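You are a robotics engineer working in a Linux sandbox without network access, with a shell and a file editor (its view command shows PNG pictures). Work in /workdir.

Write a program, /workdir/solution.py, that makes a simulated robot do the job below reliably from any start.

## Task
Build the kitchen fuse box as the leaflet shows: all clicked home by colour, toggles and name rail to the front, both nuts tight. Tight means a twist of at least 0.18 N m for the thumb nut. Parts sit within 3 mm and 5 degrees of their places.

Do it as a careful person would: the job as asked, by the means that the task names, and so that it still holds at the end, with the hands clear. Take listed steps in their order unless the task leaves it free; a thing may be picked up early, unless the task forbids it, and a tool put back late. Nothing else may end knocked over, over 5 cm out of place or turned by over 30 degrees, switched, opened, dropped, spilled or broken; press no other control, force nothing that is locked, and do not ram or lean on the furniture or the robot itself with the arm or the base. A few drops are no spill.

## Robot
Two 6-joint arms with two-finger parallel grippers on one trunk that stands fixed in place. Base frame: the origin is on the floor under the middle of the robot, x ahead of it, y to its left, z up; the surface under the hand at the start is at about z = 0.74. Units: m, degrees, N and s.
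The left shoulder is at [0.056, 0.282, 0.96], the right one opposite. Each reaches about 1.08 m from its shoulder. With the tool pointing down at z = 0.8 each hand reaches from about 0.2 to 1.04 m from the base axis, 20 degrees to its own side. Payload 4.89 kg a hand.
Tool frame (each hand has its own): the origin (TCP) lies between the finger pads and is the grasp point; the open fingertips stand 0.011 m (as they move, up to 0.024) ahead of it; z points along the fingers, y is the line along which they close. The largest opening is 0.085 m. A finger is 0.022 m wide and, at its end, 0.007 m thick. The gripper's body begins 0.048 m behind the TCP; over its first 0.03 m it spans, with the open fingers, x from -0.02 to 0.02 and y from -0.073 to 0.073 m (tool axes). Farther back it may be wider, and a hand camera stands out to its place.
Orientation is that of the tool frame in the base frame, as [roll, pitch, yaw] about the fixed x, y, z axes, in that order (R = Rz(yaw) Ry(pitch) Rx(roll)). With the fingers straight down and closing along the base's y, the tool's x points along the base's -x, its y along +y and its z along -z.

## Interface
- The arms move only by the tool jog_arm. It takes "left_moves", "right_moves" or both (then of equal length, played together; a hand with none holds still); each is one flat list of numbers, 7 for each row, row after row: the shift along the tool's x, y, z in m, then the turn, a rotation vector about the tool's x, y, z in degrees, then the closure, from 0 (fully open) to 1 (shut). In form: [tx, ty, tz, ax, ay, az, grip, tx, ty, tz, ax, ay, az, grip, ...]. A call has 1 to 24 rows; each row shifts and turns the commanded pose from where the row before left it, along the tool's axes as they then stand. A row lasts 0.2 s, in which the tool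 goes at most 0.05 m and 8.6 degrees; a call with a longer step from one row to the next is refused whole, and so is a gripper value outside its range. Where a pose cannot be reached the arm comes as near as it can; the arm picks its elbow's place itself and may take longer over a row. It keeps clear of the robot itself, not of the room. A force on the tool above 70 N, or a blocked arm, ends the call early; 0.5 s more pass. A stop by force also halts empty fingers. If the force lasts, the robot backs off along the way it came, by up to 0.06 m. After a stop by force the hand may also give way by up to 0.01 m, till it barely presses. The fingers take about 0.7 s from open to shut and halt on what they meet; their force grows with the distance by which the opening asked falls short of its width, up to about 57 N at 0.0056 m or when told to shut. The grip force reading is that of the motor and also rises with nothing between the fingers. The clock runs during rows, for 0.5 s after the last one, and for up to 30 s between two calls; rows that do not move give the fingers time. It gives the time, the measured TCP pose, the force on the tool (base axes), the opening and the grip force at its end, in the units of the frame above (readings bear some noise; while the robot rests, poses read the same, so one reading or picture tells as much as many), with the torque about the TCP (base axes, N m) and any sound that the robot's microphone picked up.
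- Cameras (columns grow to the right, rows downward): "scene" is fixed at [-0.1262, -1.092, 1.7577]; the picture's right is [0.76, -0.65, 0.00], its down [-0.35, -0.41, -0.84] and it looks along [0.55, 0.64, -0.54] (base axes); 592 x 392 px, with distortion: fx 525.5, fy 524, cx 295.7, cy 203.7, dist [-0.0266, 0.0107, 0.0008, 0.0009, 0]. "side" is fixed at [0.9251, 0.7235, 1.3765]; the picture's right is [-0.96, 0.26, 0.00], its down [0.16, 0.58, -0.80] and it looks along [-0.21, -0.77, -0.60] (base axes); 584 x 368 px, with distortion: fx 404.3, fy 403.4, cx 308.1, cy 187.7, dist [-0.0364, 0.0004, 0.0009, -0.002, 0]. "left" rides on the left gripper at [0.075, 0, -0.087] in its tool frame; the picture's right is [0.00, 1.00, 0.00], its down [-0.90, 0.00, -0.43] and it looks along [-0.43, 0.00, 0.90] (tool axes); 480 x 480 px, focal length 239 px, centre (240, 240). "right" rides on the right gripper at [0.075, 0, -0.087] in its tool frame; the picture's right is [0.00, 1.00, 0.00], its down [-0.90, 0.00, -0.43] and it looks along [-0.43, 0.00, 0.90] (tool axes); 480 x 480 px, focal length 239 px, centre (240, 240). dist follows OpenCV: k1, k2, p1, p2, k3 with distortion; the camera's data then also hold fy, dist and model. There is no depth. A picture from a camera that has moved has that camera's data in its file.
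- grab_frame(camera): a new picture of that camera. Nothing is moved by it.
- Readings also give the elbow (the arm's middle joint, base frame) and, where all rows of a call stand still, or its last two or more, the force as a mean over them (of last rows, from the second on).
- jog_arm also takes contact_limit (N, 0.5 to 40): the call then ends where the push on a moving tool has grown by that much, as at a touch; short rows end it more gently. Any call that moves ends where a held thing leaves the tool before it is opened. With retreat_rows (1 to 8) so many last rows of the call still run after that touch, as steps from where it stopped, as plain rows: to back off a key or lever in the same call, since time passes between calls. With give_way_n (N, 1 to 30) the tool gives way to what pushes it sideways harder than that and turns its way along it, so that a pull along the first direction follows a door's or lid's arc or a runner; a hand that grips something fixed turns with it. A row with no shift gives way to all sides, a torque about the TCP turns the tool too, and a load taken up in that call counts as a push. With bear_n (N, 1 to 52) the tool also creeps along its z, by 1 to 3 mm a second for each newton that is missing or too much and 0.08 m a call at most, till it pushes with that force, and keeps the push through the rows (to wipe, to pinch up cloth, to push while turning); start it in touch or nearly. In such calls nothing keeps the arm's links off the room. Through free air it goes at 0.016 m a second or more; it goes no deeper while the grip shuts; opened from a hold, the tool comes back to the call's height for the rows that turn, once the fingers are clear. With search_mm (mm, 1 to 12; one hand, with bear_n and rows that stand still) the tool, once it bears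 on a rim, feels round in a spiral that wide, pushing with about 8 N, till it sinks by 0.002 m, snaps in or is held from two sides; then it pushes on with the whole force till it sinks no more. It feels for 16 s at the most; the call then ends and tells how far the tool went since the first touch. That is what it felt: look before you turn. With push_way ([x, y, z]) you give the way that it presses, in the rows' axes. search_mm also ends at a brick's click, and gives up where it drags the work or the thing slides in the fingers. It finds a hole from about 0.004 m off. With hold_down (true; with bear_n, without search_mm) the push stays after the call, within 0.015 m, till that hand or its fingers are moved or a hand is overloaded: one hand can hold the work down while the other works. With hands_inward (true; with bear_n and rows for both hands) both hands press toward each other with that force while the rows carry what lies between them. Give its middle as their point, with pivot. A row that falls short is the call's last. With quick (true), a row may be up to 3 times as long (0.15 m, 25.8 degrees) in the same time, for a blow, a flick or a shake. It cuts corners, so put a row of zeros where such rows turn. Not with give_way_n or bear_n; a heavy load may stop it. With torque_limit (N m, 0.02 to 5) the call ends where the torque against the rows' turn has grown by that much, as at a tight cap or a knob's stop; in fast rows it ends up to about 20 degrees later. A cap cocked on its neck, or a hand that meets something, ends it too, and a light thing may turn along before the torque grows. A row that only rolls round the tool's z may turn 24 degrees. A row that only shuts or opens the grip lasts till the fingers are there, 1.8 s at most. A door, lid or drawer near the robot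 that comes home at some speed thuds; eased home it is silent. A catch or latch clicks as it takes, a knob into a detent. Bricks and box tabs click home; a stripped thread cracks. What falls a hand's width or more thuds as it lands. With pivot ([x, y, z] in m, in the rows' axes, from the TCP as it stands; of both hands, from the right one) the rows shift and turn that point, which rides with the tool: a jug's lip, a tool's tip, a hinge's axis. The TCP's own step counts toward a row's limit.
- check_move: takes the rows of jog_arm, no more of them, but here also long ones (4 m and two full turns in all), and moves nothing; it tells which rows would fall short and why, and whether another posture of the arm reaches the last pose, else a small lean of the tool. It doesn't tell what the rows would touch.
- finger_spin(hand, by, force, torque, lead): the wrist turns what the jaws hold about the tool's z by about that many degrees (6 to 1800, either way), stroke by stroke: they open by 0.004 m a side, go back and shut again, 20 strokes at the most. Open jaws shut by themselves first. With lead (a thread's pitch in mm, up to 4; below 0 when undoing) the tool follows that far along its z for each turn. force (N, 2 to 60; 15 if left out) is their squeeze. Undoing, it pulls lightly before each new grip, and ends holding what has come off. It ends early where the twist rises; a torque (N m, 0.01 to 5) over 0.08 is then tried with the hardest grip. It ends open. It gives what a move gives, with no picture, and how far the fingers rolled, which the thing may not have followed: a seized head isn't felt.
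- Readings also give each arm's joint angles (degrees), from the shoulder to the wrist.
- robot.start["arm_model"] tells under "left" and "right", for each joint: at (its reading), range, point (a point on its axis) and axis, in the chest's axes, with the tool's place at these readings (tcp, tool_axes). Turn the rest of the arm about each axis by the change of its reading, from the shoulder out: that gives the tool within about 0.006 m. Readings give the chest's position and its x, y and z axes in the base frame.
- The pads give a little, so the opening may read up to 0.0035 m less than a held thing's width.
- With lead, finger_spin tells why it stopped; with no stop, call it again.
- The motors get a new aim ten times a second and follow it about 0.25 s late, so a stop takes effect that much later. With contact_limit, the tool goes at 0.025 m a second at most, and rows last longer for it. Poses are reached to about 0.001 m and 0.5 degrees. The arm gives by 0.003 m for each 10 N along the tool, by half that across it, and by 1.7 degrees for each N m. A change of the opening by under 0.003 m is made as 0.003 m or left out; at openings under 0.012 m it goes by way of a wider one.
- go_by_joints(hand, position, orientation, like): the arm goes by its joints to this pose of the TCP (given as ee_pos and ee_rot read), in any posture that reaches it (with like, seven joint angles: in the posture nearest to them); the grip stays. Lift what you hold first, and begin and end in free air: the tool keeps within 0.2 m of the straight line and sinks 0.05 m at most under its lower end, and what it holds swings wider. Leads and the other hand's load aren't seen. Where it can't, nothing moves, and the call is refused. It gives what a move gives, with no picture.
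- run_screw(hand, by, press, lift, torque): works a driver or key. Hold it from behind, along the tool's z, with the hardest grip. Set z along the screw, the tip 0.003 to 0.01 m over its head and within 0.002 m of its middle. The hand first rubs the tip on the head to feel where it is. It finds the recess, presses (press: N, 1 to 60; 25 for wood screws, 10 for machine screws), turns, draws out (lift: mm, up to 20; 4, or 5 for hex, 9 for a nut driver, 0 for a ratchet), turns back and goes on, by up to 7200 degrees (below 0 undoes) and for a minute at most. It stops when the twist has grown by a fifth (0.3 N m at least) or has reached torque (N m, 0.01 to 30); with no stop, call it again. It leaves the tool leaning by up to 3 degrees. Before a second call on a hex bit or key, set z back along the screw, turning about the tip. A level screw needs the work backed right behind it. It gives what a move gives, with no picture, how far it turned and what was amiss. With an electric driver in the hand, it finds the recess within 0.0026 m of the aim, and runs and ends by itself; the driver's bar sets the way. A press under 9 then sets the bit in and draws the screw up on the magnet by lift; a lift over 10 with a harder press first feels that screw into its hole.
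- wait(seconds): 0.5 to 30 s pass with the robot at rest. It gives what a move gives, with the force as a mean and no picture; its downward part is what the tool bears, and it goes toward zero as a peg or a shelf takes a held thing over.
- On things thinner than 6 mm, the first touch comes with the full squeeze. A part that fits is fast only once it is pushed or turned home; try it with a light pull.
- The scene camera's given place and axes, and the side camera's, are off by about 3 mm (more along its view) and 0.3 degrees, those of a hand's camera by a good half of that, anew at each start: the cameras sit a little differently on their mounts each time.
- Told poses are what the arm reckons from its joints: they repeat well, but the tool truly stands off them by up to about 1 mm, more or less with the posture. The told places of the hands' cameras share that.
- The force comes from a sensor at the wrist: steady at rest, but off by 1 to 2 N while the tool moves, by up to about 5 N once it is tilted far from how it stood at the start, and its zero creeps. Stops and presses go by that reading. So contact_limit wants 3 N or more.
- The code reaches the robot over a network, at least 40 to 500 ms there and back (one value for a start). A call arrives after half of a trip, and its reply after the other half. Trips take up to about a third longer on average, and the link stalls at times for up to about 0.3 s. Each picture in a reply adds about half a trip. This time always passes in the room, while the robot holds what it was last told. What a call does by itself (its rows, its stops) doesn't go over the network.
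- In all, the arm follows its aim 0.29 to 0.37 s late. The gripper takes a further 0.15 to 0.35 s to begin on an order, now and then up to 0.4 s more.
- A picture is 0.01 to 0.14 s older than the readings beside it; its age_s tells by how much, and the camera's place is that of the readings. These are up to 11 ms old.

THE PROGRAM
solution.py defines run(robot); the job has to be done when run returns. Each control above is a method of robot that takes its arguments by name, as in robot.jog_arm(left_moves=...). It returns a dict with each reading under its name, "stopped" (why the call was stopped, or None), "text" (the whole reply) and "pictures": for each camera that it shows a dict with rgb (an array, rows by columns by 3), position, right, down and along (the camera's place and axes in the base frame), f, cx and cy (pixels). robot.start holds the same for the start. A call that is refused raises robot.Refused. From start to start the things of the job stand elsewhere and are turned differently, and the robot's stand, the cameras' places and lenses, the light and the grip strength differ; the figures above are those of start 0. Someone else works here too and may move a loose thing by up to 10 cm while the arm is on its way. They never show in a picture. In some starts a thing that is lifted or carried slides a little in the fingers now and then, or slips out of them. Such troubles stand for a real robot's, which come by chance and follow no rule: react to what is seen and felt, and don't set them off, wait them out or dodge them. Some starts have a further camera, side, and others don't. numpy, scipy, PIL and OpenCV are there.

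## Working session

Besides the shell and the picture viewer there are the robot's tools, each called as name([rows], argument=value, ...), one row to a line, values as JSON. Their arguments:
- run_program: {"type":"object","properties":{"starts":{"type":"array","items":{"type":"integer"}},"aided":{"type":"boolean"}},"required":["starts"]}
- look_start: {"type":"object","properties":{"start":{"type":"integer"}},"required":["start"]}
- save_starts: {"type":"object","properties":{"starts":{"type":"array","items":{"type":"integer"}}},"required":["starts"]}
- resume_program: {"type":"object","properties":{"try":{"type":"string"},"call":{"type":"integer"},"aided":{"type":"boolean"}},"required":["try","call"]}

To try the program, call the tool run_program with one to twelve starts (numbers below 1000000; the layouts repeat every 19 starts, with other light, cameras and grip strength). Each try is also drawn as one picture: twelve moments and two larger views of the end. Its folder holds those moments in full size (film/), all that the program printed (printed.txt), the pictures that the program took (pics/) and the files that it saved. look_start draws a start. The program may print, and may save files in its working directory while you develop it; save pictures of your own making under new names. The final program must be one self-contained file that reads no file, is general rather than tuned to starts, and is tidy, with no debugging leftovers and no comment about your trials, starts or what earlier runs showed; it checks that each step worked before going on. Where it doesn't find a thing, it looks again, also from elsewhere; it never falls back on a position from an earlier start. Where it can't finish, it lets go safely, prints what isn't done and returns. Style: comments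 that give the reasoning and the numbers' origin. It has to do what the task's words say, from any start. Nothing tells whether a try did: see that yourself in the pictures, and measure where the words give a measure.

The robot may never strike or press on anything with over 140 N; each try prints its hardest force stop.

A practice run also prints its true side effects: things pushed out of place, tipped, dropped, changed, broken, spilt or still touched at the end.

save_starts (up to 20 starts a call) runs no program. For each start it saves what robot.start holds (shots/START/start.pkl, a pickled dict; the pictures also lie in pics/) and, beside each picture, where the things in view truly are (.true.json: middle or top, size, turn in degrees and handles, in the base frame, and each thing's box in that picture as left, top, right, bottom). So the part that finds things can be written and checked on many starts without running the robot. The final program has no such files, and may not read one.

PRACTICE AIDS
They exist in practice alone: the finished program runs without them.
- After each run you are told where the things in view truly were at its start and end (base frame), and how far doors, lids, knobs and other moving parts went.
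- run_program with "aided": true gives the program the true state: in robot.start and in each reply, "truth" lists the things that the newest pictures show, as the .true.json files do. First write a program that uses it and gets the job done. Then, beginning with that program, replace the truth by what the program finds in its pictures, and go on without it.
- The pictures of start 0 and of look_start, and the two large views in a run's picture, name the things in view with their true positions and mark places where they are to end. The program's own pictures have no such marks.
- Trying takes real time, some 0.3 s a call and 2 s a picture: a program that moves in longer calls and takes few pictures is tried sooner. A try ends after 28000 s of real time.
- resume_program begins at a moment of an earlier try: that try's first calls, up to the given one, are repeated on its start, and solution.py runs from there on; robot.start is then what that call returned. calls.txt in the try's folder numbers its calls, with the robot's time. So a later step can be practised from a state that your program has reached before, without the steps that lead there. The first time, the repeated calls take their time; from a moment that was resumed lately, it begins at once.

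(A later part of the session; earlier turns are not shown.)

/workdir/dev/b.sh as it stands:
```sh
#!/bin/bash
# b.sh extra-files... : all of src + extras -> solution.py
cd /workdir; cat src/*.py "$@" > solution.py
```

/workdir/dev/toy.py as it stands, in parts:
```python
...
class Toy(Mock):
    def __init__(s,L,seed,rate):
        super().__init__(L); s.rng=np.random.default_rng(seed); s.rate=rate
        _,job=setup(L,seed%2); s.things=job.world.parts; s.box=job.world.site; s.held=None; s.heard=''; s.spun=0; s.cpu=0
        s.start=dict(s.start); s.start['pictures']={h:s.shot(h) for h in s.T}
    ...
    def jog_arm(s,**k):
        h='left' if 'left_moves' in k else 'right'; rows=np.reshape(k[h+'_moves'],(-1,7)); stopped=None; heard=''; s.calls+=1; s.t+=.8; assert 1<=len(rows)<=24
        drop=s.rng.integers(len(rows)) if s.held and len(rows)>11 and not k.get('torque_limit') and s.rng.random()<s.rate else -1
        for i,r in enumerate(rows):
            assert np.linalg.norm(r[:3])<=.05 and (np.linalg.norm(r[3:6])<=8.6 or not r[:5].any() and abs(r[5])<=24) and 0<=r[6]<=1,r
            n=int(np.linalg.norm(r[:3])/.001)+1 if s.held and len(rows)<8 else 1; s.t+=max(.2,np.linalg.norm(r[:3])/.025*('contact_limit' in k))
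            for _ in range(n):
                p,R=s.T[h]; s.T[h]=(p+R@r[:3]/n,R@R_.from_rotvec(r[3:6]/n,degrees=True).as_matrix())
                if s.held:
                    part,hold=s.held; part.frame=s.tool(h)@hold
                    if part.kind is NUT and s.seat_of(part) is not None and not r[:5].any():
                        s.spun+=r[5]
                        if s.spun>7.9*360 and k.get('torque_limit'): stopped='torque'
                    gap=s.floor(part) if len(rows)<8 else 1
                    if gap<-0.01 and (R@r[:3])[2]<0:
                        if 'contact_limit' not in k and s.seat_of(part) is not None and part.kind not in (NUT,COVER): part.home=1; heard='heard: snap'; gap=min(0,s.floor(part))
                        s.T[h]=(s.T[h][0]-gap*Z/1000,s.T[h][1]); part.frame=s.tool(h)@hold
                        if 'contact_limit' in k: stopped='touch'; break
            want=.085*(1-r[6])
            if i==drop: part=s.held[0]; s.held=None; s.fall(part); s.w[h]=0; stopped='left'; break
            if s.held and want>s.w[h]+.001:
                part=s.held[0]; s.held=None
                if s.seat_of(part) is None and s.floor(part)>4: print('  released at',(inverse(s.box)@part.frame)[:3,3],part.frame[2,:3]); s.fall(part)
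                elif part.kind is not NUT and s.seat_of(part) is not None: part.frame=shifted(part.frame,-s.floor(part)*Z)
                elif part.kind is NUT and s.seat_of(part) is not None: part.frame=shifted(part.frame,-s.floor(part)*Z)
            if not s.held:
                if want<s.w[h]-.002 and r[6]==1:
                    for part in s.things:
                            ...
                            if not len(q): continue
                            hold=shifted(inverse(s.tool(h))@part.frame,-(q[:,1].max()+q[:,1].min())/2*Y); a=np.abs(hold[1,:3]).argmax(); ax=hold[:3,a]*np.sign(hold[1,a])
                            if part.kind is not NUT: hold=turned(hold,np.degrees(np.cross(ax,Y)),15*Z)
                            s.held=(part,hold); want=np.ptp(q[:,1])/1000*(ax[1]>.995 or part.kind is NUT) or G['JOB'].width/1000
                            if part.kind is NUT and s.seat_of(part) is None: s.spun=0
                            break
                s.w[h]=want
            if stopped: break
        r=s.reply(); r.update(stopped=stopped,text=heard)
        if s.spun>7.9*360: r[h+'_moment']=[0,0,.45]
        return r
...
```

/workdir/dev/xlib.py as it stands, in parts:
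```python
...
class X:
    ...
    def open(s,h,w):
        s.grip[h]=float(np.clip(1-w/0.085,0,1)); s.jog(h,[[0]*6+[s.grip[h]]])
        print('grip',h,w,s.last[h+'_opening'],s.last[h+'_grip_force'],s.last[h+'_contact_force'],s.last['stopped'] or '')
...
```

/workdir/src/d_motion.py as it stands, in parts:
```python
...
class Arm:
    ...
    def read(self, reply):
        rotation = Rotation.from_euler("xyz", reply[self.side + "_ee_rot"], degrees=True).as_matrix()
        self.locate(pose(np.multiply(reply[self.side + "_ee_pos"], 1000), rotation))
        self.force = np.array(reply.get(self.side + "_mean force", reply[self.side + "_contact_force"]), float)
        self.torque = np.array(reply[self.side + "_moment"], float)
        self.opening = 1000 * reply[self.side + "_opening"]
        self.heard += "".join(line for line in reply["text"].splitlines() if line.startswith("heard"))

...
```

```bash
cd /workdir/dev; python - <<'E'
p='toy.py'; s=open(p).read()
s=s.replace("s.spun=0; s.cpu=0","s.spun=0; s.cpu=0; s.sunk=0")
s=s.replace("                if s.held:\n                    part,hold=s.held;","                up=min(s.sunk,max(0,(R@r[:3])[2]/n)); s.sunk-=up; s.T[h]=(s.T[h][0]-up*Z,s.T[h][1])\n                if s.held:\n                    part,hold=s.held;")
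s=s.replace("                        if 'contact_limit' in k: stopped='touch'; break\n","                        if 'contact_limit' in k: stopped='touch'; break\n                        s.sunk-=gap/1000\n")
s=s.replace("r.update(stopped=stopped,text=heard)","r.update(stopped=stopped,text=heard); s.sunk*=bool(s.held); r[h+'_contact_force']=[0,0,1900*s.sunk]")
open(p,'w').write(s)
E
export OMP_NUM_THREADS=1 OPENBLAS_NUM_THREADS=1; (timeout 400 python toy.py 1 3 0.4 [0,1,10,11] > ../tmp/b.txt 2>&1 &);  timeout 300 python toy.py 0 0 0.0 [10,11,12] 2>&1 | grep -v "found\|tighten\|held\|box\|regrip" | cut -c1-170 | head -50
```

```text
    3 STEP cover
   20  plan cover left seat (0, 0) cost 21 tests 6/436 room 6.0 6.0 zone 0 lean 0 0 w 16.0 32 26 tip [  0. -44.  64.]
   24    review cover 0.87 0.93 [-0.2  0.  -0.2] [ 0. -0. -0.]
   28    shut 15.806957009654766 [0. 0. 0.]
   30    carry (20, 118)
   42    contact [ 0.1 -0.1  0.1] [0. 0. 0.]
   43    press 6 [0. 0. 6.] [0. 0. 0.] 
   44    press 12 [ 0.  0. 12.] [0. 0. 0.] 
   48    cover 0.90 [ 0.2 -0.   0. ] [-0.  -0.2 -0. ]
   48 STEP thumb nut
   48  plan thumb nut left seat (0, 0) cost 30 tests 2/506 room 6.0 6.0 zone 0 lean 0 0 w 27.0 43 37 tip [-0.   0.   6.5]
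   52    review thumb nut 0.89 1.00 [0.1 0.  0. ] [ 0.  0. -0.]
Traceback (most recent call last):
  File "/workdir/dev/toy.py", line 92, in <module>
    G['run'](toy); print('END t',toy.t,'cpu',time.process_time()-t0-toy.cpu)
    ~~~~~~~~^^^^^
  File "/workdir/src/h_job.py", line 434, in run
    job.build()
    ~~~~~~~~~^^
  File "/workdir/src/h_job.py", line 418, in build
    self.fit_in(kind, pose(place))
    ~~~~~~~~~~~^^^^^^^^^^^^^^^^^^^
  File "/workdir/src/h_job.py", line 399, in fit_in
    self.pick(move)
    ~~~~~~~~~^^^^^^
  File "/workdir/dev/toy.py", line 90, in pick2
    def pick2(self,m): G['JOB']=m; pick(self,m)
                                   ~~~~^^^^^^^^
  File "/workdir/src/h_job.py", line 181, in pick
    arm.set_opening(0)
    ~~~~~~~~~~~~~~~^^^
  File "/workdir/src/d_motion.py", line 229, in set_opening
    self.send([[0, 0, 0, 0, 0, 0, self.closure]])
    ~~~~~~~~~^^^^^^^^^^^^^^^^^^^^^^^^^^^^^^^^^^^^
  File "/workdir/src/d_motion.py", line 198, in send
    reply = self.robot.jog_arm(**{self.side + "_moves": rows[i:i + 24].ravel().tolist()}, **options)
  File "/workdir/dev/toy.py", line 65, in jog_arm
    q=apply(inverse(s.tool(h))@part.frame,SKIN(part.kind)); tip=reach_of_tips(20); q=q[(abs(q[:,0])<11)&(q[:,2]<tip-1)&(q[:,2]>tip-37)&(abs(q[:,1])<s.w[h]*500+.5)]
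                                          ~~~~^^^^^^^^^^^
  File "/workdir/dev/toy.py", line 82, in <lambda>
    Shape2=Shape(FURNITURE[:2]); SKIN=functools.lru_cache(None)(lambda k:skin(k.solids,1.5))
                                                                         ~~~~^^^^^^^^^^^^^^
  File "/workdir/src/c_arm.py", line 107, in skin
    return cloud[Shape(solids, spacing=50).distance(cloud) > -0.1]
                 ~~~~~^^^^^^^^^^^^^^^^^^^^
  File "/workdir/src/a_geom.py", line 115, in __init__
    points = self.corners[ends[:, 0]] * (1 - shares) + self.corners[ends[:, 1]] * shares
                          ~~~~^^^^^^
IndexError: too many indices for array: array is 1-dimensional, but 2 were indexed
```

```bash
cd /workdir/dev; sed -i "s/skin(k.solids,1.5)/skin(k.solids+[box((900,950),(0,1),(0,1),'black')],1.5)/" toy.py; pkill -f toy.py
export OMP_NUM_THREADS=1 OPENBLAS_NUM_THREADS=1; (timeout 500 python toy.py 1 3 0.4 [0,1,10,11] > ../tmp/b.txt 2>&1 &);  timeout 300 python toy.py 0 0 0.0 [10,11,12] 2>&1 | grep -v "found\|tighten\|held\|box\|regrip" | cut -c1-170 | tail -32; sleep 150; grep  "fell\|TROU\|inspect\|plan\|END\|Error\|Not done\|STEP" ../tmp/b.txt | cut -c1-150
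```

```text
   48 STEP thumb nut
   48  plan thumb nut left seat (0, 0) cost 30 tests 2/506 room 6.0 6.0 zone 0 lean 0 0 w 27.0 43 37 tip [-0.   0.   6.5]
   52    review thumb nut 0.89 1.00 [0.1 0.  0. ] [ 0.  0. -0.]
   56    shut 26.997681658063602 [0. 0. 0.]
   57    carry (13, 118)
   66    contact [0.  0.  8.1] [0. 0. 0.]
   68    nut 8.068641369053012 [-0.   0.  23.9] [0. 0. 0.]
   73    stroke 331.7921185955924 None [0.  0.  1.7] [0. 0. 0.] [-0.   0.  23.9] 
   82    stroke 663.5842371911848 None [0.  0.  1.7] [0. 0. 0.] [-0.  0. 23.] 
   90    stroke 995.3763557867771 None [0.  0.  1.7] [0. 0. 0.] [-0.   0.  22.1] 
   98    stroke 1327.1684743823696 None [0.  0.  1.7] [0. 0. 0.] [-0.   0.  21.1] 
  107    stroke 1658.960592977962 None [0.  0.  1.7] [0. 0. 0.] [-0.   0.  20.2] 
  115    stroke 1990.7527115735545 None [0.  0.  1.7] [0. 0. 0.] [-0.   0.  19.3] 
  124    stroke 2322.5448301691467 None [0.  0.  1.7] [0. 0. 0.] [-0.   0.  18.4] 
  144    stroke 2652.5359761035743 None [0.  0.  1.7] [0. 0. 0.] [-0.   0.  17.5] 
  158    stroke 2847.5359761035743 torque [0.  0.  1.7] [0.  0.  0.5] [-0.   0.  16.5] 
  162 STEP thumb nut
  162  plan thumb nut left seat (0, 0) cost 32 tests 2/506 room 6.0 6.0 zone 0 lean 0 0 w 27.0 43 37 tip [-0.   0.   6.5]
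  165    review thumb nut 0.88 1.00 [-0.   0.1  0. ] [0. 0. 0.]
  169    shut 26.774141927043928 [0. 0. 0.]
  171    carry (42, 118)
  186    contact [ 0.2 -0.   7.7] [0. 0. 0.]
  188    nut 7.650738084727436 [-0.   0.  23.9] [0. 0. 0.]
  195    stroke 331.79999999999995 None [0. 0. 0.] [0. 0. 0.] [-0.  0. 23.] 
  203    stroke 663.5999999999999 None [0. 0. 0.] [0. 0. 0.] [-0.   0.  22.1] 
  212    stroke 995.3999999999999 None [0. 0. 0.] [0. 0. 0.] [-0.   0.  21.2] 
  220    stroke 1327.1999999999998 None [0. 0. 0.] [0. 0. 0.] [-0.   0.  20.3] 
  229    stroke 1658.9999999999998 None [0. 0. 0.] [0. 0. 0.] [-0.   0.  19.3] 
  237    stroke 1990.7999999999997 None [0. 0. 0.] [0. 0. 0.] [-0.   0.  18.4] 
  242    spin [] twist [] [-0.   0.  17.5]
  244    stroke 1990.7999999999997 True [0. 0. 0.] [0.  0.  0.5] [-0.   0.  17.5] 
END t 255.16598662482434 cpu 14.33827744500001
    3 STEP neutral bar
   29   inspect [-159.6  193.6] 4
   29  plan neutral bar left put (0, 0) cost 116 tests 92/17758 room 4.5 4.6 zone 1 lean 10 10 w 70.0 85.0 80 tip [ 0.  -0.5  9.1]
  fell neutral bar [ 143.6 -221.1   24.3] [1. 0. 0.]
   43 TROUBLE the neutral bar has left the fingers
   55   inspect [ 149.9 -230. ] 4
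   55  plan neutral bar left put (0, 0) cost 62 tests 47/13988 room 6.0 4.0 zone 0 lean 50 40 w 14.0 30 24 tip [-3.5  0.  11.1]
  fell neutral bar [ 151.6 -231.8  -10.7] [0. 0. 1.]
   70 TROUBLE the neutral bar has left the fingers
   82   inspect [ 140. -230.] 4
   82  plan neutral bar left seat (0, 0) cost 21 tests 97/3012 room 6.0 4.6 zone 0 lean 0 0 w 14.0 30 24 tip [-0.   0.  10.5]
  107 STEP earth bar
  107  plan earth bar left put (0, 0) cost 112 tests 110/12072 room 4.9 5.0 zone 1 lean 0 0 w 70.0 85.0 80 tip [ 0. -2.  9.]
  134  plan earth bar left put (0, 0) cost 98 tests 2/167 room 1.6 2.0 zone 1 lean 40 50 w 70.0 85.0 80 tip [ 0.   1.6 10.4]
  154  plan earth bar left seat (0, 0) cost 22 tests 66/3272 room 6.0 4.6 zone 0 lean 0 0 w 14.0 30 24 tip [-0.   0.  10.5]
  182 STEP cover
  182  plan cover left seat (0, 0) cost 19 tests 4/436 room 6.0 6.0 zone 0 lean 0 0 w 16.0 32 26 tip [  0. -44.  64.]
  209 STEP thumb nut
  209  plan thumb nut left seat (0, 0) cost 29 tests 2/264 room 6.0 6.0 zone 0 lean 0 0 w 27.0 43 37 tip [0.  0.  6.5]
    G['run'](toy); print('END t',toy.t,'cpu',time.process_time()-t0-toy.cpu)
TypeError: 'NoneType' object is not subscriptable
```

```bash
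cd /workdir/dev; tail -22 ../tmp/b.txt | cut -c1-170
```

```text
    ~~~~~~~~^^^^^
  File "/workdir/src/h_job.py", line 434, in run
    job.build()
    ~~~~~~~~~^^
  File "/workdir/src/h_job.py", line 418, in build
    self.fit_in(kind, pose(place))
    ~~~~~~~~~~~^^^^^^^^^^^^^^^^^^^
  File "/workdir/src/h_job.py", line 401, in fit_in
    return self.seat(move, place)
           ~~~~~~~~~^^^^^^^^^^^^^
  File "/workdir/src/h_job.py", line 288, in seat
    self.screw_down(place)
    ~~~~~~~~~~~~~~~^^^^^^^
  File "/workdir/src/h_job.py", line 330, in screw_down
    arm.send([[0, 0, 0, 0, 0, 0, loose]] + [[0, 0, 0, 0, 0, back / count, loose]] * count + [[0, 0, 0, 0, 0, 0, loose], [0, 0, 0, 0, 0, 0, 1], [0, 0, 0.92, 0, 0, 0, 1]])
    ~~~~~~~~^^^^^^^^^^^^^^^^^^^^^^^^^^^^^^^^^^^^^^^^^^^^^^^^^^^^^^^^^^^^^^^^^^^^^^^^^^^^^^^^^^^^^^^^^^^^^^^^^^^^^^^^^^^^^^^^^^^^^^^^^^^^^^^^^^^^^^^^^^^^^^^^^^^^^^^^^^^^^
  File "/workdir/src/d_motion.py", line 198, in send
    reply = self.robot.jog_arm(**{self.side + "_moves": rows[i:i + 24].ravel().tolist()}, **options)
  File "/workdir/dev/toy.py", line 56, in jog_arm
    if i==drop: part=s.held[0]; s.held=None; s.fall(part); s.w[h]=0; stopped='left'; break
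                     ~~~~~~^^^
TypeError: 'NoneType' object is not subscriptable
```

```bash
cd /workdir; pkill -f toy.py; dev/b.sh dev/wrap.py dev/e6.py; python -c "
import ast;ast.parse(open('solution.py').read())"
```

```text
(no output)
```

run_program(starts=[76,78,85,81,82,94,83,79,88,89,77,92], aided=true)

```text
start 76: the program ran to its end; ended at 501 s after 251 calls; force stops 0; side effects: fb nut0 is still touched; picture: runs/011_start76/film.png
truly, at the start (base frame, m): fuse box cover middle [0.845, 0.277, 0.787], turned -90.0 degrees; earth leakage switch middle [0.646, -0.197, 0.769], turned -78.0 degrees; hob breaker middle [0.835, -0.33, 0.787], turned -90.0 degrees; appliance breaker middle [0.705, -0.27, 0.787], turned -90.0 degrees; appliance breaker middle [0.835, -0.19, 0.787], turned -90.0 degrees; socket breaker middle [0.705, -0.375, 0.787], turned -90.0 degrees; socket breaker middle [0.835, -0.26, 0.787], turned -90.0 degrees; light breaker middle [0.705, -0.322, 0.787], turned -90.0 degrees; neutral bar middle [0.918, -0.034, 0.758], turned -159.0 degrees; earth bar middle [0.895, 0.025, 0.758], turned 158.0 degrees; comb busbar middle [0.676, 0.315, 0.774], turned -90.0 degrees; thumb nut middle [0.655, 0.19, 0.758], turned -90.0 degrees; thumb nut middle [0.716, 0.209, 0.758], turned 97.0 degrees; fuse box base middle [0.755, 0.0, 0.8], turned -90.0 degrees; wiring board middle [0.785, 0.0, 0.756], turned -90.0 degrees
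truly, at the end (base frame, m): fuse box cover middle [0.758, 0.008, 0.814], turned -90.0 degrees; earth leakage switch middle [0.646, -0.197, 0.769], turned -82.0 degrees; hob breaker middle [0.835, -0.33, 0.787], turned -90.0 degrees; appliance breaker middle [0.705, -0.27, 0.787], turned -90.0 degrees; appliance breaker middle [0.835, -0.19, 0.787], turned -90.0 degrees; socket breaker middle [0.705, -0.375, 0.787], turned -90.0 degrees; socket breaker middle [0.835, -0.26, 0.787], turned -90.0 degrees; light breaker middle [0.705, -0.322, 0.787], turned -90.0 degrees; neutral bar middle [0.918, -0.033, 0.758], turned -159.0 degrees; earth bar middle [0.895, 0.026, 0.758], turned 158.0 degrees; comb busbar middle [0.676, 0.315, 0.774], turned -90.0 degrees; thumb nut middle [0.656, 0.189, 0.758], turned -90.0 degrees; thumb nut middle [0.757, 0.108, 0.845], turned 98.0 degrees; fuse box base middle [0.757, 0.008, 0.8], turned -90.0 degrees; wiring board middle [0.785, 0.0, 0.756], turned -90.0 degrees
truly, parts that move: hinge adjusting screw turns from 0 (shut) to 360 (open) degrees: 0 at the start, 0 to 0 on the way, 0 at the end
Trying again: the nut does not get tight
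Trying again: the thumb nut cannot be lifted
Trying again: the thumb nut cannot be lifted
Trying again: the thumb nut cannot be lifted
                                              ^^^^^^^^^^^^^^^^^^^^^^^^^^^^^^
SystemError: dev limit

start 78: the program ran to its end; ended at 275 s after 134 calls; force stops 0; side effects: none; picture: runs/011_start78/film.png
truly, at the start (base frame, m): fuse box cover middle [0.745, 0.227, 0.787], turned -90.0 degrees; earth leakage switch middle [0.605, -0.25, 0.787], turned -90.0 degrees; hob breaker middle [0.735, -0.38, 0.787], turned -90.0 degrees; appliance breaker middle [0.605, -0.32, 0.787], turned -90.0 degrees; appliance breaker middle [0.735, -0.24, 0.787], turned -90.0 degrees; socket breaker middle [0.605, -0.425, 0.787], turned -90.0 degrees; socket breaker middle [0.735, -0.31, 0.787], turned -90.0 degrees; light breaker middle [0.605, -0.372, 0.787], turned -90.0 degrees; neutral bar middle [0.81, -0.11, 0.762], turned -96.0 degrees; earth bar middle [0.798, 0.071, 0.758], turned -13.0 degrees; comb busbar middle [0.576, 0.265, 0.774], turned -90.0 degrees; thumb nut middle [0.555, 0.14, 0.758], turned -90.0 degrees; thumb nut middle [0.615, 0.14, 0.758], turned -90.0 degrees; fuse box base middle [0.655, -0.05, 0.8], turned -90.0 degrees; wiring board middle [0.685, -0.05, 0.756], turned -90.0 degrees
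truly, at the end (base frame, m): fuse box cover middle [0.655, -0.048, 0.814], turned -90.0 degrees; earth leakage switch middle [0.605, -0.25, 0.787], turned -90.0 degrees; hob breaker middle [0.735, -0.38, 0.787], turned -90.0 degrees; appliance breaker middle [0.605, -0.32, 0.787], turned -90.0 degrees; appliance breaker middle [0.735, -0.24, 0.787], turned -90.0 degrees; socket breaker middle [0.605, -0.425, 0.787], turned -90.0 degrees; socket breaker middle [0.735, -0.31, 0.787], turned -90.0 degrees; light breaker middle [0.605, -0.372, 0.787], turned -90.0 degrees; neutral bar middle [0.81, -0.11, 0.762], turned -96.0 degrees; earth bar middle [0.798, 0.071, 0.758], turned -13.0 degrees; comb busbar middle [0.576, 0.265, 0.774], turned -90.0 degrees; thumb nut middle [0.655, -0.149, 0.845], turned -148.0 degrees; thumb nut middle [0.656, 0.051, 0.845], turned -102.0 degrees
The fuse box is built.

start 85: the program ran to its end; ended at 387 s after 140 calls; force stops 0; side effects: none; picture: runs/011_start85/film.png
truly, at the start (base frame, m): fuse box cover middle [0.945, 0.177, 0.787], turned -90.0 degrees; earth leakage switch middle [0.747, -0.269, 0.769], turned 84.0 degrees; hob breaker middle [0.935, -0.43, 0.787], turned -90.0 degrees; appliance breaker middle [0.805, -0.37, 0.787], turned -90.0 degrees; appliance breaker middle [0.935, -0.29, 0.787], turned -90.0 degrees; socket breaker middle [0.805, -0.475, 0.787], turned -90.0 degrees; socket breaker middle [0.935, -0.36, 0.787], turned -90.0 degrees; light breaker middle [0.805, -0.422, 0.787], turned -90.0 degrees; neutral bar middle [0.989, -0.259, 0.758], turned -2.0 degrees; earth bar middle [1.044, -0.067, 0.758], turned 118.0 degrees; comb busbar middle [0.776, 0.215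, 0.774], turned -90.0 degrees; thumb nut middle [0.755, 0.09, 0.758], turned -90.0 degrees; thumb nut middle [0.815, 0.09, 0.758], turned -90.0 degrees; fuse box base middle [0.855, -0.1, 0.8], turned -90.0 degrees; wiring board middle [0.885, -0.1, 0.756], turned -90.0 degrees
truly, at the end (base frame, m): fuse box cover middle [0.856, -0.102, 0.814], turned -90.0 degrees; earth leakage switch middle [0.747, -0.269, 0.769], turned 85.0 degrees; hob breaker middle [0.935, -0.43, 0.787], turned -90.0 degrees; appliance breaker middle [0.805, -0.37, 0.787], turned -90.0 degrees; appliance breaker middle [0.935, -0.29, 0.787], turned -90.0 degrees; socket breaker middle [0.805, -0.475, 0.787], turned -90.0 degrees; socket breaker middle [0.935, -0.36, 0.787], turned -90.0 degrees; light breaker middle [0.805, -0.422, 0.787], turned -90.0 degrees; neutral bar middle [0.989, -0.259, 0.758], turned -2.0 degrees; earth bar middle [1.044, -0.067, 0.758], turned 118.0 degrees; comb busbar middle [0.776, 0.215, 0.774], turned -90.0 degrees; thumb nut middle [0.854, -0.201, 0.845], turned -132.0 degrees; thumb nut middle [0.855, -0.001, 0.845], turned -101.0 degrees
The fuse box is built.

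start 81: the program ran to its end; ended at 414 s after 195 calls; force stops 0; side effects: none; picture: runs/011_start81/film.png
truly, at the start (base frame, m): fuse box cover middle [0.795, 0.377, 0.787], turned -90.0 degrees; earth leakage switch middle [0.844, 0.134, 0.769], turned -134.0 degrees; hob breaker middle [0.785, -0.23, 0.787], turned -90.0 degrees; appliance breaker middle [0.655, -0.17, 0.787], turned -90.0 degrees; appliance breaker middle [0.785, -0.09, 0.787], turned -90.0 degrees; socket breaker middle [0.655, -0.275, 0.787], turned -90.0 degrees; socket breaker middle [0.785, -0.16, 0.787], turned -90.0 degrees; light breaker middle [0.655, -0.222, 0.787], turned -90.0 degrees; neutral bar middle [0.868, 0.033, 0.758], turned 83.0 degrees; earth bar middle [0.903, 0.262, 0.758], turned 100.0 degrees; comb busbar middle [0.626, 0.415, 0.774], turned -90.0 degrees; thumb nut middle [0.605, 0.29, 0.758], turned -90.0 degrees; thumb nut middle [0.665, 0.29, 0.758], turned -90.0 degrees; fuse box base middle [0.705, 0.1, 0.8], turned -90.0 degrees; wiring board middle [0.735, 0.1, 0.756], turned -90.0 degrees
truly, at the end (base frame, m): fuse box cover middle [0.707, 0.099, 0.814], turned -90.0 degrees; earth leakage switch middle [0.844, 0.134, 0.769], turned -135.0 degrees; hob breaker middle [0.785, -0.23, 0.787], turned -90.0 degrees; appliance breaker middle [0.655, -0.17, 0.787], turned -90.0 degrees; appliance breaker middle [0.785, -0.09, 0.787], turned -90.0 degrees; socket breaker middle [0.655, -0.275, 0.787], turned -90.0 degrees; socket breaker middle [0.785, -0.16, 0.787], turned -90.0 degrees; light breaker middle [0.655, -0.222, 0.787], turned -90.0 degrees; neutral bar middle [0.868, 0.032, 0.758], turned 83.0 degrees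; earth bar middle [0.903, 0.262, 0.758], turned 100.0 degrees; comb busbar middle [0.626, 0.415, 0.774], turned -90.0 degrees; thumb nut middle [0.705, -0.001, 0.845], turned -96.0 degrees; thumb nut middle [0.706, 0.199, 0.845], turned -116.0 degrees
Trying again: the cover has left the fingers
Trying again: the thumb nut has left the fingers
Trying again: the thumb nut has left the fingers
The fuse box is built.

start 82: the program ran to its end; ended at 387 s after 175 calls; force stops 0; side effects: none; picture: runs/011_start82/film.png
truly, at the start (base frame, m): fuse box cover middle [0.745, 0.227, 0.787], turned -90.0 degrees; earth leakage switch middle [0.521, -0.296, 0.769], turned 168.0 degrees; hob breaker middle [0.735, -0.38, 0.787], turned -90.0 degrees; appliance breaker middle [0.605, -0.32, 0.787], turned -90.0 degrees; appliance breaker middle [0.735, -0.24, 0.787], turned -90.0 degrees; socket breaker middle [0.605, -0.425, 0.787], turned -90.0 degrees; socket breaker middle [0.735, -0.31, 0.787], turned -90.0 degrees; light breaker middle [0.605, -0.372, 0.787], turned -90.0 degrees; neutral bar middle [0.786, -0.121, 0.758], turned 94.0 degrees; earth bar middle [0.51, -0.048, 0.757], turned 53.0 degrees; comb busbar middle [0.576, 0.265, 0.774], turned -90.0 degrees; thumb nut middle [0.555, 0.14, 0.758], turned -90.0 degrees; thumb nut middle [0.607, 0.133, 0.758], turned -143.0 degrees; fuse box base middle [0.655, -0.05, 0.8], turned -90.0 degrees; wiring board middle [0.685, -0.05, 0.756], turned -90.0 degrees
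truly, at the end (base frame, m): fuse box cover middle [0.745, 0.227, 0.787], turned -90.0 degrees; earth leakage switch middle [0.655, 0.004, 0.814], turned -90.0 degrees; hob breaker middle [0.735, -0.38, 0.787], turned -90.0 degrees; appliance breaker middle [0.605, -0.32, 0.787], turned -90.0 degrees; appliance breaker middle [0.735, -0.24, 0.787], turned -90.0 degrees; socket breaker middle [0.605, -0.425, 0.787], turned -90.0 degrees; socket breaker middle [0.735, -0.31, 0.787], turned -90.0 degrees; light breaker middle [0.605, -0.372, 0.787], turned -90.0 degrees; neutral bar middle [0.714, -0.005, 0.788], turned 90.0 degrees; earth bar middle [0.714, -0.095, 0.788], turned 90.0 degrees; comb busbar middle [0.576, 0.265, 0.774], turned -90.0 degrees; thumb nut middle [0.555, 0.14, 0.758], turned -90.0 degrees; thumb nut middle [0.607, 0.133, 0.758], turned -143.0 degrees
Trying again: things round the earth bar are not as they were seen
Trying again: the neutral bar has left the fingers
Trying again: the earth leakage switch has left the fingers
The fuse box is built.

start 94: the program ran to its end; ended at 502 s after 185 calls; force stops 0; side effects: fb earth is still touched; picture: runs/011_start94/film.png
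truly, at the start (base frame, m): fuse box cover middle [0.945, 0.227, 0.787], turned -90.0 degrees; earth leakage switch middle [0.818, -0.25, 0.769], turned 176.0 degrees; hob breaker middle [0.935, -0.38, 0.787], turned -90.0 degrees; appliance breaker middle [0.805, -0.32, 0.787], turned -90.0 degrees; appliance breaker middle [0.935, -0.24, 0.787], turned -90.0 degrees; socket breaker middle [0.805, -0.425, 0.787], turned -90.0 degrees; socket breaker middle [0.935, -0.31, 0.787], turned -90.0 degrees; light breaker middle [0.805, -0.372, 0.787], turned -90.0 degrees; neutral bar middle [1.017, -0.064, 0.758], turned -172.0 degrees; earth bar middle [1.037, 0.027, 0.758], turned -82.0 degrees; comb busbar middle [0.776, 0.265, 0.774], turned -90.0 degrees; thumb nut middle [0.755, 0.14, 0.758], turned -90.0 degrees; thumb nut middle [0.829, 0.139, 0.758], turned 36.0 degrees; fuse box base middle [0.855, -0.05, 0.8], turned -90.0 degrees
truly, at the end (base frame, m): fuse box cover middle [0.635, 0.101, 0.783], turned -30.0 degrees; earth leakage switch middle [0.818, -0.25, 0.769], turned 177.0 degrees; hob breaker middle [0.935, -0.38, 0.787], turned -90.0 degrees; appliance breaker middle [0.805, -0.32, 0.787], turned -90.0 degrees; appliance breaker middle [0.935, -0.24, 0.787], turned -90.0 degrees; socket breaker middle [0.805, -0.425, 0.787], turned -90.0 degrees; socket breaker middle [0.935, -0.31, 0.787], turned -90.0 degrees; light breaker middle [0.805, -0.372, 0.787], turned -90.0 degrees; neutral bar middle [0.915, -0.005, 0.788], turned 90.0 degrees; earth bar middle [0.914, -0.095, 0.789], turned 90.0 degrees; comb busbar middle [0.776, 0.265, 0.774], turned -90.0 degrees; thumb nut middle [0.755, 0.14, 0.758], turned -90.0 degrees; thumb nut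 middle [0.829, 0.139, 0.758], turned 36.0 degrees; fuse box base middle [0.855, -0.05, 0.8], turned -90.0 degrees; wiring board middle [0.885, -0.05, 0.756], turned -90.0 degrees; fuse box leaflet middle [1.197, -0.041, 0.873], turned -86.0 degrees
Trying again: things round the earth bar are not as they were seen
Trying again: things round the earth bar are not as they were seen
Trying again: things round the earth bar are not as they were seen
                                              ^^^^^^^^^^^^^^^^^^^^^^^^^^^^^^
SystemError: dev limit

start 83: the program ran to its end; ended at 395 s after 169 calls; force stops 0; side effects: none; picture: runs/011_start83/film.png
truly, at the start (base frame, m): fuse box cover middle [0.895, 0.377, 0.787], turned -90.0 degrees; earth leakage switch middle [0.78, -0.095, 0.769], turned -161.0 degrees; hob breaker middle [0.885, -0.23, 0.787], turned -90.0 degrees; appliance breaker middle [0.755, -0.17, 0.787], turned -90.0 degrees; appliance breaker middle [0.885, -0.09, 0.787], turned -90.0 degrees; socket breaker middle [0.755, -0.275, 0.787], turned -90.0 degrees; socket breaker middle [0.885, -0.16, 0.787], turned -90.0 degrees; light breaker middle [0.755, -0.222, 0.787], turned -90.0 degrees; neutral bar middle [0.974, 0.02, 0.758], turned 161.0 degrees; earth bar middle [0.959, 0.217, 0.758], turned 169.0 degrees; comb busbar middle [0.726, 0.415, 0.774], turned -90.0 degrees; thumb nut middle [0.705, 0.29, 0.758], turned -90.0 degrees; thumb nut middle [0.765, 0.29, 0.758], turned -90.0 degrees; fuse box base middle [0.805, 0.1, 0.8], turned -90.0 degrees
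truly, at the end (base frame, m): fuse box cover middle [0.895, 0.377, 0.787], turned -90.0 degrees; earth leakage switch middle [0.805, 0.154, 0.814], turned -90.0 degrees; hob breaker middle [0.885, -0.23, 0.787], turned -90.0 degrees; appliance breaker middle [0.755, -0.17, 0.787], turned -90.0 degrees; appliance breaker middle [0.885, -0.09, 0.787], turned -90.0 degrees; socket breaker middle [0.755, -0.275, 0.787], turned -90.0 degrees; socket breaker middle [0.885, -0.16, 0.787], turned -90.0 degrees; light breaker middle [0.755, -0.222, 0.787], turned -90.0 degrees; neutral bar middle [0.864, 0.145, 0.788], turned -90.0 degrees; earth bar middle [0.864, 0.055, 0.788], turned 90.0 degrees; comb busbar middle [0.726, 0.415, 0.774], turned -90.0 degrees; thumb nut middle [0.705, 0.29, 0.758], turned -90.0 degrees; thumb nut middle [0.765, 0.29, 0.758], turned -90.0 degrees
Trying again: something is in the way of the fingers
Trying again: things round the earth bar are not as they were seen
Trying again: things round the earth leakage switch are not as they were seen
Trying again: the earth leakage switch has left the fingers
The fuse box is built.

start 79: the program ran to its end; ended at 500 s after 162 calls; force stops 0; side effects: none; picture: runs/011_start79/film.png
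truly, at the start (base frame, m): fuse box cover middle [0.845, 0.227, 0.787], turned -90.0 degrees; earth leakage switch middle [0.705, -0.25, 0.787], turned -90.0 degrees; hob breaker middle [0.835, -0.38, 0.787], turned -90.0 degrees; appliance breaker middle [0.705, -0.32, 0.787], turned -90.0 degrees; appliance breaker middle [0.835, -0.24, 0.787], turned -90.0 degrees; socket breaker middle [0.705, -0.425, 0.787], turned -90.0 degrees; socket breaker middle [0.835, -0.31, 0.787], turned -90.0 degrees; light breaker middle [0.705, -0.372, 0.787], turned -90.0 degrees; neutral bar middle [0.945, -0.126, 0.758], turned 97.0 degrees; earth bar middle [0.906, 0.055, 0.758], turned 92.0 degrees; comb busbar middle [0.676, 0.265, 0.774], turned -90.0 degrees; thumb nut middle [0.655, 0.14, 0.758], turned -90.0 degrees; thumb nut middle [0.731, 0.136, 0.758], turned -122.0 degrees; fuse box base middle [0.755, -0.05, 0.8], turned -90.0 degrees; wiring board middle [0.785, -0.05, 0.756], turned -90.0 degrees
truly, at the end (base frame, m): fuse box cover middle [0.845, 0.227, 0.787], turned -90.0 degrees; earth leakage switch middle [0.755, 0.004, 0.814], turned -90.0 degrees; hob breaker middle [0.739, -0.298, 0.787], turned -90.0 degrees; appliance breaker middle [0.705, -0.322, 0.788], turned -90.0 degrees; appliance breaker middle [0.835, -0.24, 0.787], turned -90.0 degrees; socket breaker middle [0.705, -0.425, 0.787], turned -90.0 degrees; socket breaker middle [0.835, -0.31, 0.787], turned -90.0 degrees; light breaker middle [0.705, -0.372, 0.787], turned -90.0 degrees; neutral bar middle [0.945, -0.126, 0.758], turned 97.0 degrees; earth bar middle [0.906, 0.055, 0.758], turned 92.0 degrees; comb busbar middle [0.676, 0.265, 0.774], turned -90.0 degrees; thumb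 nut middle [0.655, 0.14, 0.758], turned -90.0 degrees; thumb nut middle [0.731, 0.136, 0.758], turned -122.0 degrees; fuse box base middle [0.755, -0.05, 0.8], turned -90.0 degrees; wiring board middle [0.785, -0.05, 0.756], turned -90.0 degrees; fuse box leaflet middle [1.095, -0.03, 0.873], turned -90.0 degrees
truly, parts that move: hinge adjusting screw turns from 0 (shut) to 360 (open) degrees: 0 at the start, 0 to 0 on the way, 0 at the end
Trying again: the earth leakage switch has left the fingers
Trying again: the yellow breaker has left the fingers
Trying again: something is in the way of the fingers
                                              ^^^^^^^^^^^^^^^^^^^^^^^^^^^^^^
SystemError: dev limit

start 88: the program ran to its end; ended at 523 s after 172 calls; force stops 0; side effects: none; picture: runs/011_start88/film.png
truly, at the start (base frame, m): fuse box cover middle [0.895, 0.327, 0.787], turned -90.0 degrees; earth leakage switch middle [0.755, -0.15, 0.787], turned -90.0 degrees; hob breaker middle [0.885, -0.28, 0.787], turned -90.0 degrees; appliance breaker middle [0.755, -0.22, 0.787], turned -90.0 degrees; appliance breaker middle [0.885, -0.14, 0.787], turned -90.0 degrees; socket breaker middle [0.755, -0.325, 0.787], turned -90.0 degrees; socket breaker middle [0.885, -0.21, 0.787], turned -90.0 degrees; light breaker middle [0.755, -0.272, 0.787], turned -90.0 degrees; neutral bar middle [0.962, 0.016, 0.758], turned -176.0 degrees; earth bar middle [0.681, 0.134, 0.758], turned 71.0 degrees; comb busbar middle [0.726, 0.365, 0.774], turned -90.0 degrees; thumb nut middle [0.705, 0.24, 0.758], turned -90.0 degrees; thumb nut middle [0.776, 0.242, 0.758], turned -16.0 degrees; fuse box base middle [0.805, 0.05, 0.8], turned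 -90.0 degrees
truly, at the end (base frame, m): fuse box cover middle [0.895, 0.327, 0.787], turned -90.0 degrees; earth leakage switch middle [0.755, -0.15, 0.787], turned -90.0 degrees; hob breaker middle [0.805, 0.077, 0.814], turned -90.0 degrees; appliance breaker middle [0.642, 0.025, 0.783], turned -90.0 degrees; appliance breaker middle [0.805, 0.059, 0.814], turned -90.0 degrees; socket breaker middle [0.755, -0.325, 0.787], turned -90.0 degrees; socket breaker middle [0.885, -0.21, 0.787], turned -90.0 degrees; light breaker middle [0.755, -0.272, 0.787], turned -90.0 degrees; neutral bar middle [0.962, 0.016, 0.758], turned -176.0 degrees; earth bar middle [0.681, 0.134, 0.758], turned 71.0 degrees; comb busbar middle [0.726, 0.365, 0.774], turned -90.0 degrees; thumb nut middle [0.705, 0.24, 0.758], turned -90.0 degrees; thumb nut middle [0.776, 0.242, 0.758], turned -16.0 degrees; fuse box base middle [0.805, 0.05, 0.8], turned -90.0 degrees; wiring board middle [0.835, 0.05, 0.756], turned -90.0 degrees; fuse box leaflet middle [1.138, 0.056, 0.873], turned -87.0 degrees
Trying again: the yellow breaker has left the fingers
Trying again: the blue breaker has left the fingers
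Trying again: the blue breaker has left the fingers
                                              ^^^^^^^^^^^^^^^^^^^^^^^^^^^^^^
SystemError: dev limit

start 89: the program ran to its end; ended at 503 s after 161 calls; force stops 0; side effects: fb rcd is still touched; picture: runs/011_start89/film.png
truly, at the start (base frame, m): fuse box cover middle [0.895, 0.277, 0.787], turned -90.0 degrees; earth leakage switch middle [0.755, -0.2, 0.787], turned -90.0 degrees; hob breaker middle [0.885, -0.33, 0.787], turned -90.0 degrees; appliance breaker middle [0.755, -0.27, 0.787], turned -90.0 degrees; appliance breaker middle [0.885, -0.19, 0.787], turned -90.0 degrees; socket breaker middle [0.755, -0.375, 0.787], turned -90.0 degrees; socket breaker middle [0.885, -0.26, 0.787], turned -90.0 degrees; light breaker middle [0.755, -0.322, 0.787], turned -90.0 degrees; neutral bar middle [0.957, -0.032, 0.758], turned 19.0 degrees; earth bar middle [0.952, 0.091, 0.758], turned 87.0 degrees; comb busbar middle [0.726, 0.315, 0.774], turned -90.0 degrees; thumb nut middle [0.705, 0.19, 0.758], turned -90.0 degrees; thumb nut middle [0.765, 0.174, 0.758], turned -74.0 degrees; fuse box base middle [0.805, 0.0, 0.8], turned -90.0 degrees; wiring board middle [0.835, 0.0, 0.756], turned -90.0 degrees
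truly, at the end (base frame, m): fuse box cover middle [0.895, 0.277, 0.787], turned -90.0 degrees; earth leakage switch middle [0.708, 0.049, 0.838], turned -90.0 degrees; hob breaker middle [0.885, -0.33, 0.787], turned -90.0 degrees; appliance breaker middle [0.755, -0.27, 0.787], turned -90.0 degrees; appliance breaker middle [0.885, -0.19, 0.787], turned -90.0 degrees; socket breaker middle [0.755, -0.375, 0.787], turned -90.0 degrees; socket breaker middle [0.885, -0.26, 0.787], turned -90.0 degrees; light breaker middle [0.755, -0.322, 0.787], turned -90.0 degrees; neutral bar middle [0.957, -0.032, 0.758], turned 19.0 degrees; earth bar middle [0.952, 0.091, 0.758], turned 87.0 degrees; comb busbar middle [0.726, 0.315, 0.774], turned -90.0 degrees; thumb nut middle [0.705, 0.19, 0.758], turned -90.0 degrees; thumb nut middle [0.765, 0.174, 0.758], turned -74.0 degrees; fuse box base middle [0.805, 0.0, 0.8], turned -90.0 degrees; wiring board middle [0.835, 0.0, 0.756], turned -90.0 degrees; fuse box leaflet middle [1.139, 0.012, 0.873], turned -90.0 degrees
Trying again: the earth leakage switch has left the fingers
Trying again: things round the earth leakage switch are not as they were seen
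Trying again: things round the earth leakage switch are not as they were seen
Trying again: things round the earth leakage switch are not as they were seen
Trying again: things round the earth leakage switch are not as they were seen
Trying again: things round the earth leakage switch are not as they were seen
Trying again: things round the earth leakage switch are not as they were seen
                                              ^^^^^^^^^^^^^^^^^^^^^^^^^^^^^^
SystemError: dev limit

start 77: the program ran to its end; ended at 508 s after 155 calls; force stops 0; side effects: none; picture: runs/011_start77/film.png
truly, at the start (base frame, m): fuse box cover middle [0.845, 0.327, 0.787], turned -90.0 degrees; earth leakage switch middle [0.685, -0.136, 0.769], turned -90.0 degrees; hob breaker middle [0.835, -0.28, 0.787], turned -90.0 degrees; appliance breaker middle [0.705, -0.22, 0.787], turned -90.0 degrees; appliance breaker middle [0.835, -0.14, 0.787], turned -90.0 degrees; socket breaker middle [0.705, -0.325, 0.787], turned -90.0 degrees; socket breaker middle [0.835, -0.21, 0.787], turned -90.0 degrees; light breaker middle [0.705, -0.272, 0.787], turned -90.0 degrees; neutral bar middle [0.899, -0.046, 0.758], turned -115.0 degrees; earth bar middle [0.948, 0.21, 0.758], turned 90.0 degrees; comb busbar middle [0.676, 0.365, 0.774], turned -90.0 degrees; thumb nut middle [0.655, 0.24, 0.758], turned -90.0 degrees; thumb nut middle [0.734, 0.249, 0.758], turned -112.0 degrees; fuse box base middle [0.755, 0.05, 0.8], turned -90.0 degrees; wiring board middle [0.785, 0.05, 0.756], turned -90.0 degrees
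truly, at the end (base frame, m): fuse box cover middle [0.74, 0.098, 0.815], turned -86.0 degrees; earth leakage switch middle [0.685, -0.136, 0.769], turned -92.0 degrees; hob breaker middle [0.835, -0.28, 0.787], turned -90.0 degrees; appliance breaker middle [0.705, -0.22, 0.787], turned -90.0 degrees; appliance breaker middle [0.835, -0.14, 0.787], turned -90.0 degrees; socket breaker middle [0.705, -0.325, 0.787], turned -90.0 degrees; socket breaker middle [0.835, -0.21, 0.787], turned -90.0 degrees; light breaker middle [0.705, -0.272, 0.787], turned -90.0 degrees; neutral bar middle [0.899, -0.046, 0.758], turned -115.0 degrees; earth bar middle [0.948, 0.21, 0.758], turned 90.0 degrees; comb busbar middle [0.532, 0.051, 0.747], turned -90.0 degrees; thumb nut middle [0.655, 0.24, 0.758], turned -90.0 degrees; thumb nut middle [0.734, 0.249, 0.758], turned -112.0 degrees; fuse box base middle [0.755, 0.05, 0.8], turned -90.0 degrees; wiring board middle [0.785, 0.05, 0.756], turned -90.0 degrees
Trying again: things round the busbar are not as they were seen
Trying again: things round the busbar are not as they were seen
Trying again: the busbar has left the fingers
Trying again: the cover has left the fingers
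Trying again: things round the busbar are not as they were seen
Trying again: things round the busbar are not as they were seen
Trying again: things round the busbar are not as they were seen
Trying again: things round the busbar are not as they were seen
Trying again: things round the busbar are not as they were seen
                                              ^^^^^^^^^^^^^^^^^^^^^^^^^^^^^^
SystemError: dev limit

start 92: the program ran to its end; ended at 503 s after 204 calls; force stops 0; side effects: none; picture: runs/011_start92/film.png
truly, at the start (base frame, m): fuse box cover middle [0.745, 0.227, 0.787], turned -90.0 degrees; earth leakage switch middle [0.513, 0.019, 0.769], turned -175.0 degrees; hob breaker middle [0.735, -0.38, 0.787], turned -90.0 degrees; appliance breaker middle [0.605, -0.32, 0.787], turned -90.0 degrees; appliance breaker middle [0.735, -0.24, 0.787], turned -90.0 degrees; socket breaker middle [0.605, -0.425, 0.787], turned -90.0 degrees; socket breaker middle [0.735, -0.31, 0.787], turned -90.0 degrees; light breaker middle [0.605, -0.372, 0.787], turned -90.0 degrees; neutral bar middle [0.785, -0.143, 0.758], turned -82.0 degrees; earth bar middle [0.816, -0.008, 0.758], turned -141.0 degrees; comb busbar middle [0.576, 0.265, 0.774], turned -90.0 degrees; thumb nut middle [0.555, 0.14, 0.758], turned -90.0 degrees; thumb nut middle [0.615, 0.14, 0.758], turned -90.0 degrees; fuse box base middle [0.655, -0.05, 0.8], turned -90.0 degrees; hinged side panel middle [0.85, -0.78, 0.927], turned 87.0 degrees; wiring board middle [0.685, -0.05, 0.756], turned -90.0 degrees
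truly, at the end (base frame, m): fuse box cover middle [0.745, 0.227, 0.787], turned -90.0 degrees; earth leakage switch middle [0.499, 0.0, 0.783], turned -89.0 degrees; hob breaker middle [0.735, -0.38, 0.787], turned -90.0 degrees; appliance breaker middle [0.605, -0.32, 0.787], turned -90.0 degrees; appliance breaker middle [0.735, -0.24, 0.787], turned -90.0 degrees; socket breaker middle [0.605, -0.425, 0.787], turned -90.0 degrees; socket breaker middle [0.735, -0.31, 0.787], turned -90.0 degrees; light breaker middle [0.605, -0.372, 0.787], turned -90.0 degrees; neutral bar middle [0.714, -0.005, 0.788], turned 90.0 degrees; earth bar middle [0.714, -0.095, 0.788], turned 90.0 degrees; comb busbar middle [0.576, 0.265, 0.774], turned -90.0 degrees; thumb nut middle [0.555, 0.14, 0.758], turned -90.0 degrees; thumb nut middle [0.615, 0.14, 0.758], turned -90.0 degrees; fuse box leaflet middle [0.982, -0.049, 0.873], turned -94.0 degrees; wiring board middle [0.685, -0.05, 0.756], turned -90.0 degrees; fuse box base middle [0.655, -0.05, 0.8], turned -90.0 degrees
Trying again: the neutral bar has left the fingers
Trying again: things round the neutral bar are not as they were seen
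Trying again: things round the neutral bar are not as they were seen
Trying again: things round the neutral bar are not as they were seen
Trying again: things round the neutral bar are not as they were seen
Trying again: things round the neutral bar are not as they were seen
Trying again: the earth bar has left the fingers
Trying again: the earth leakage switch has left the fingers
                                              ^^^^^^^^^^^^^^^^^^^^^^^^^^^^^^
SystemError: dev limit
```

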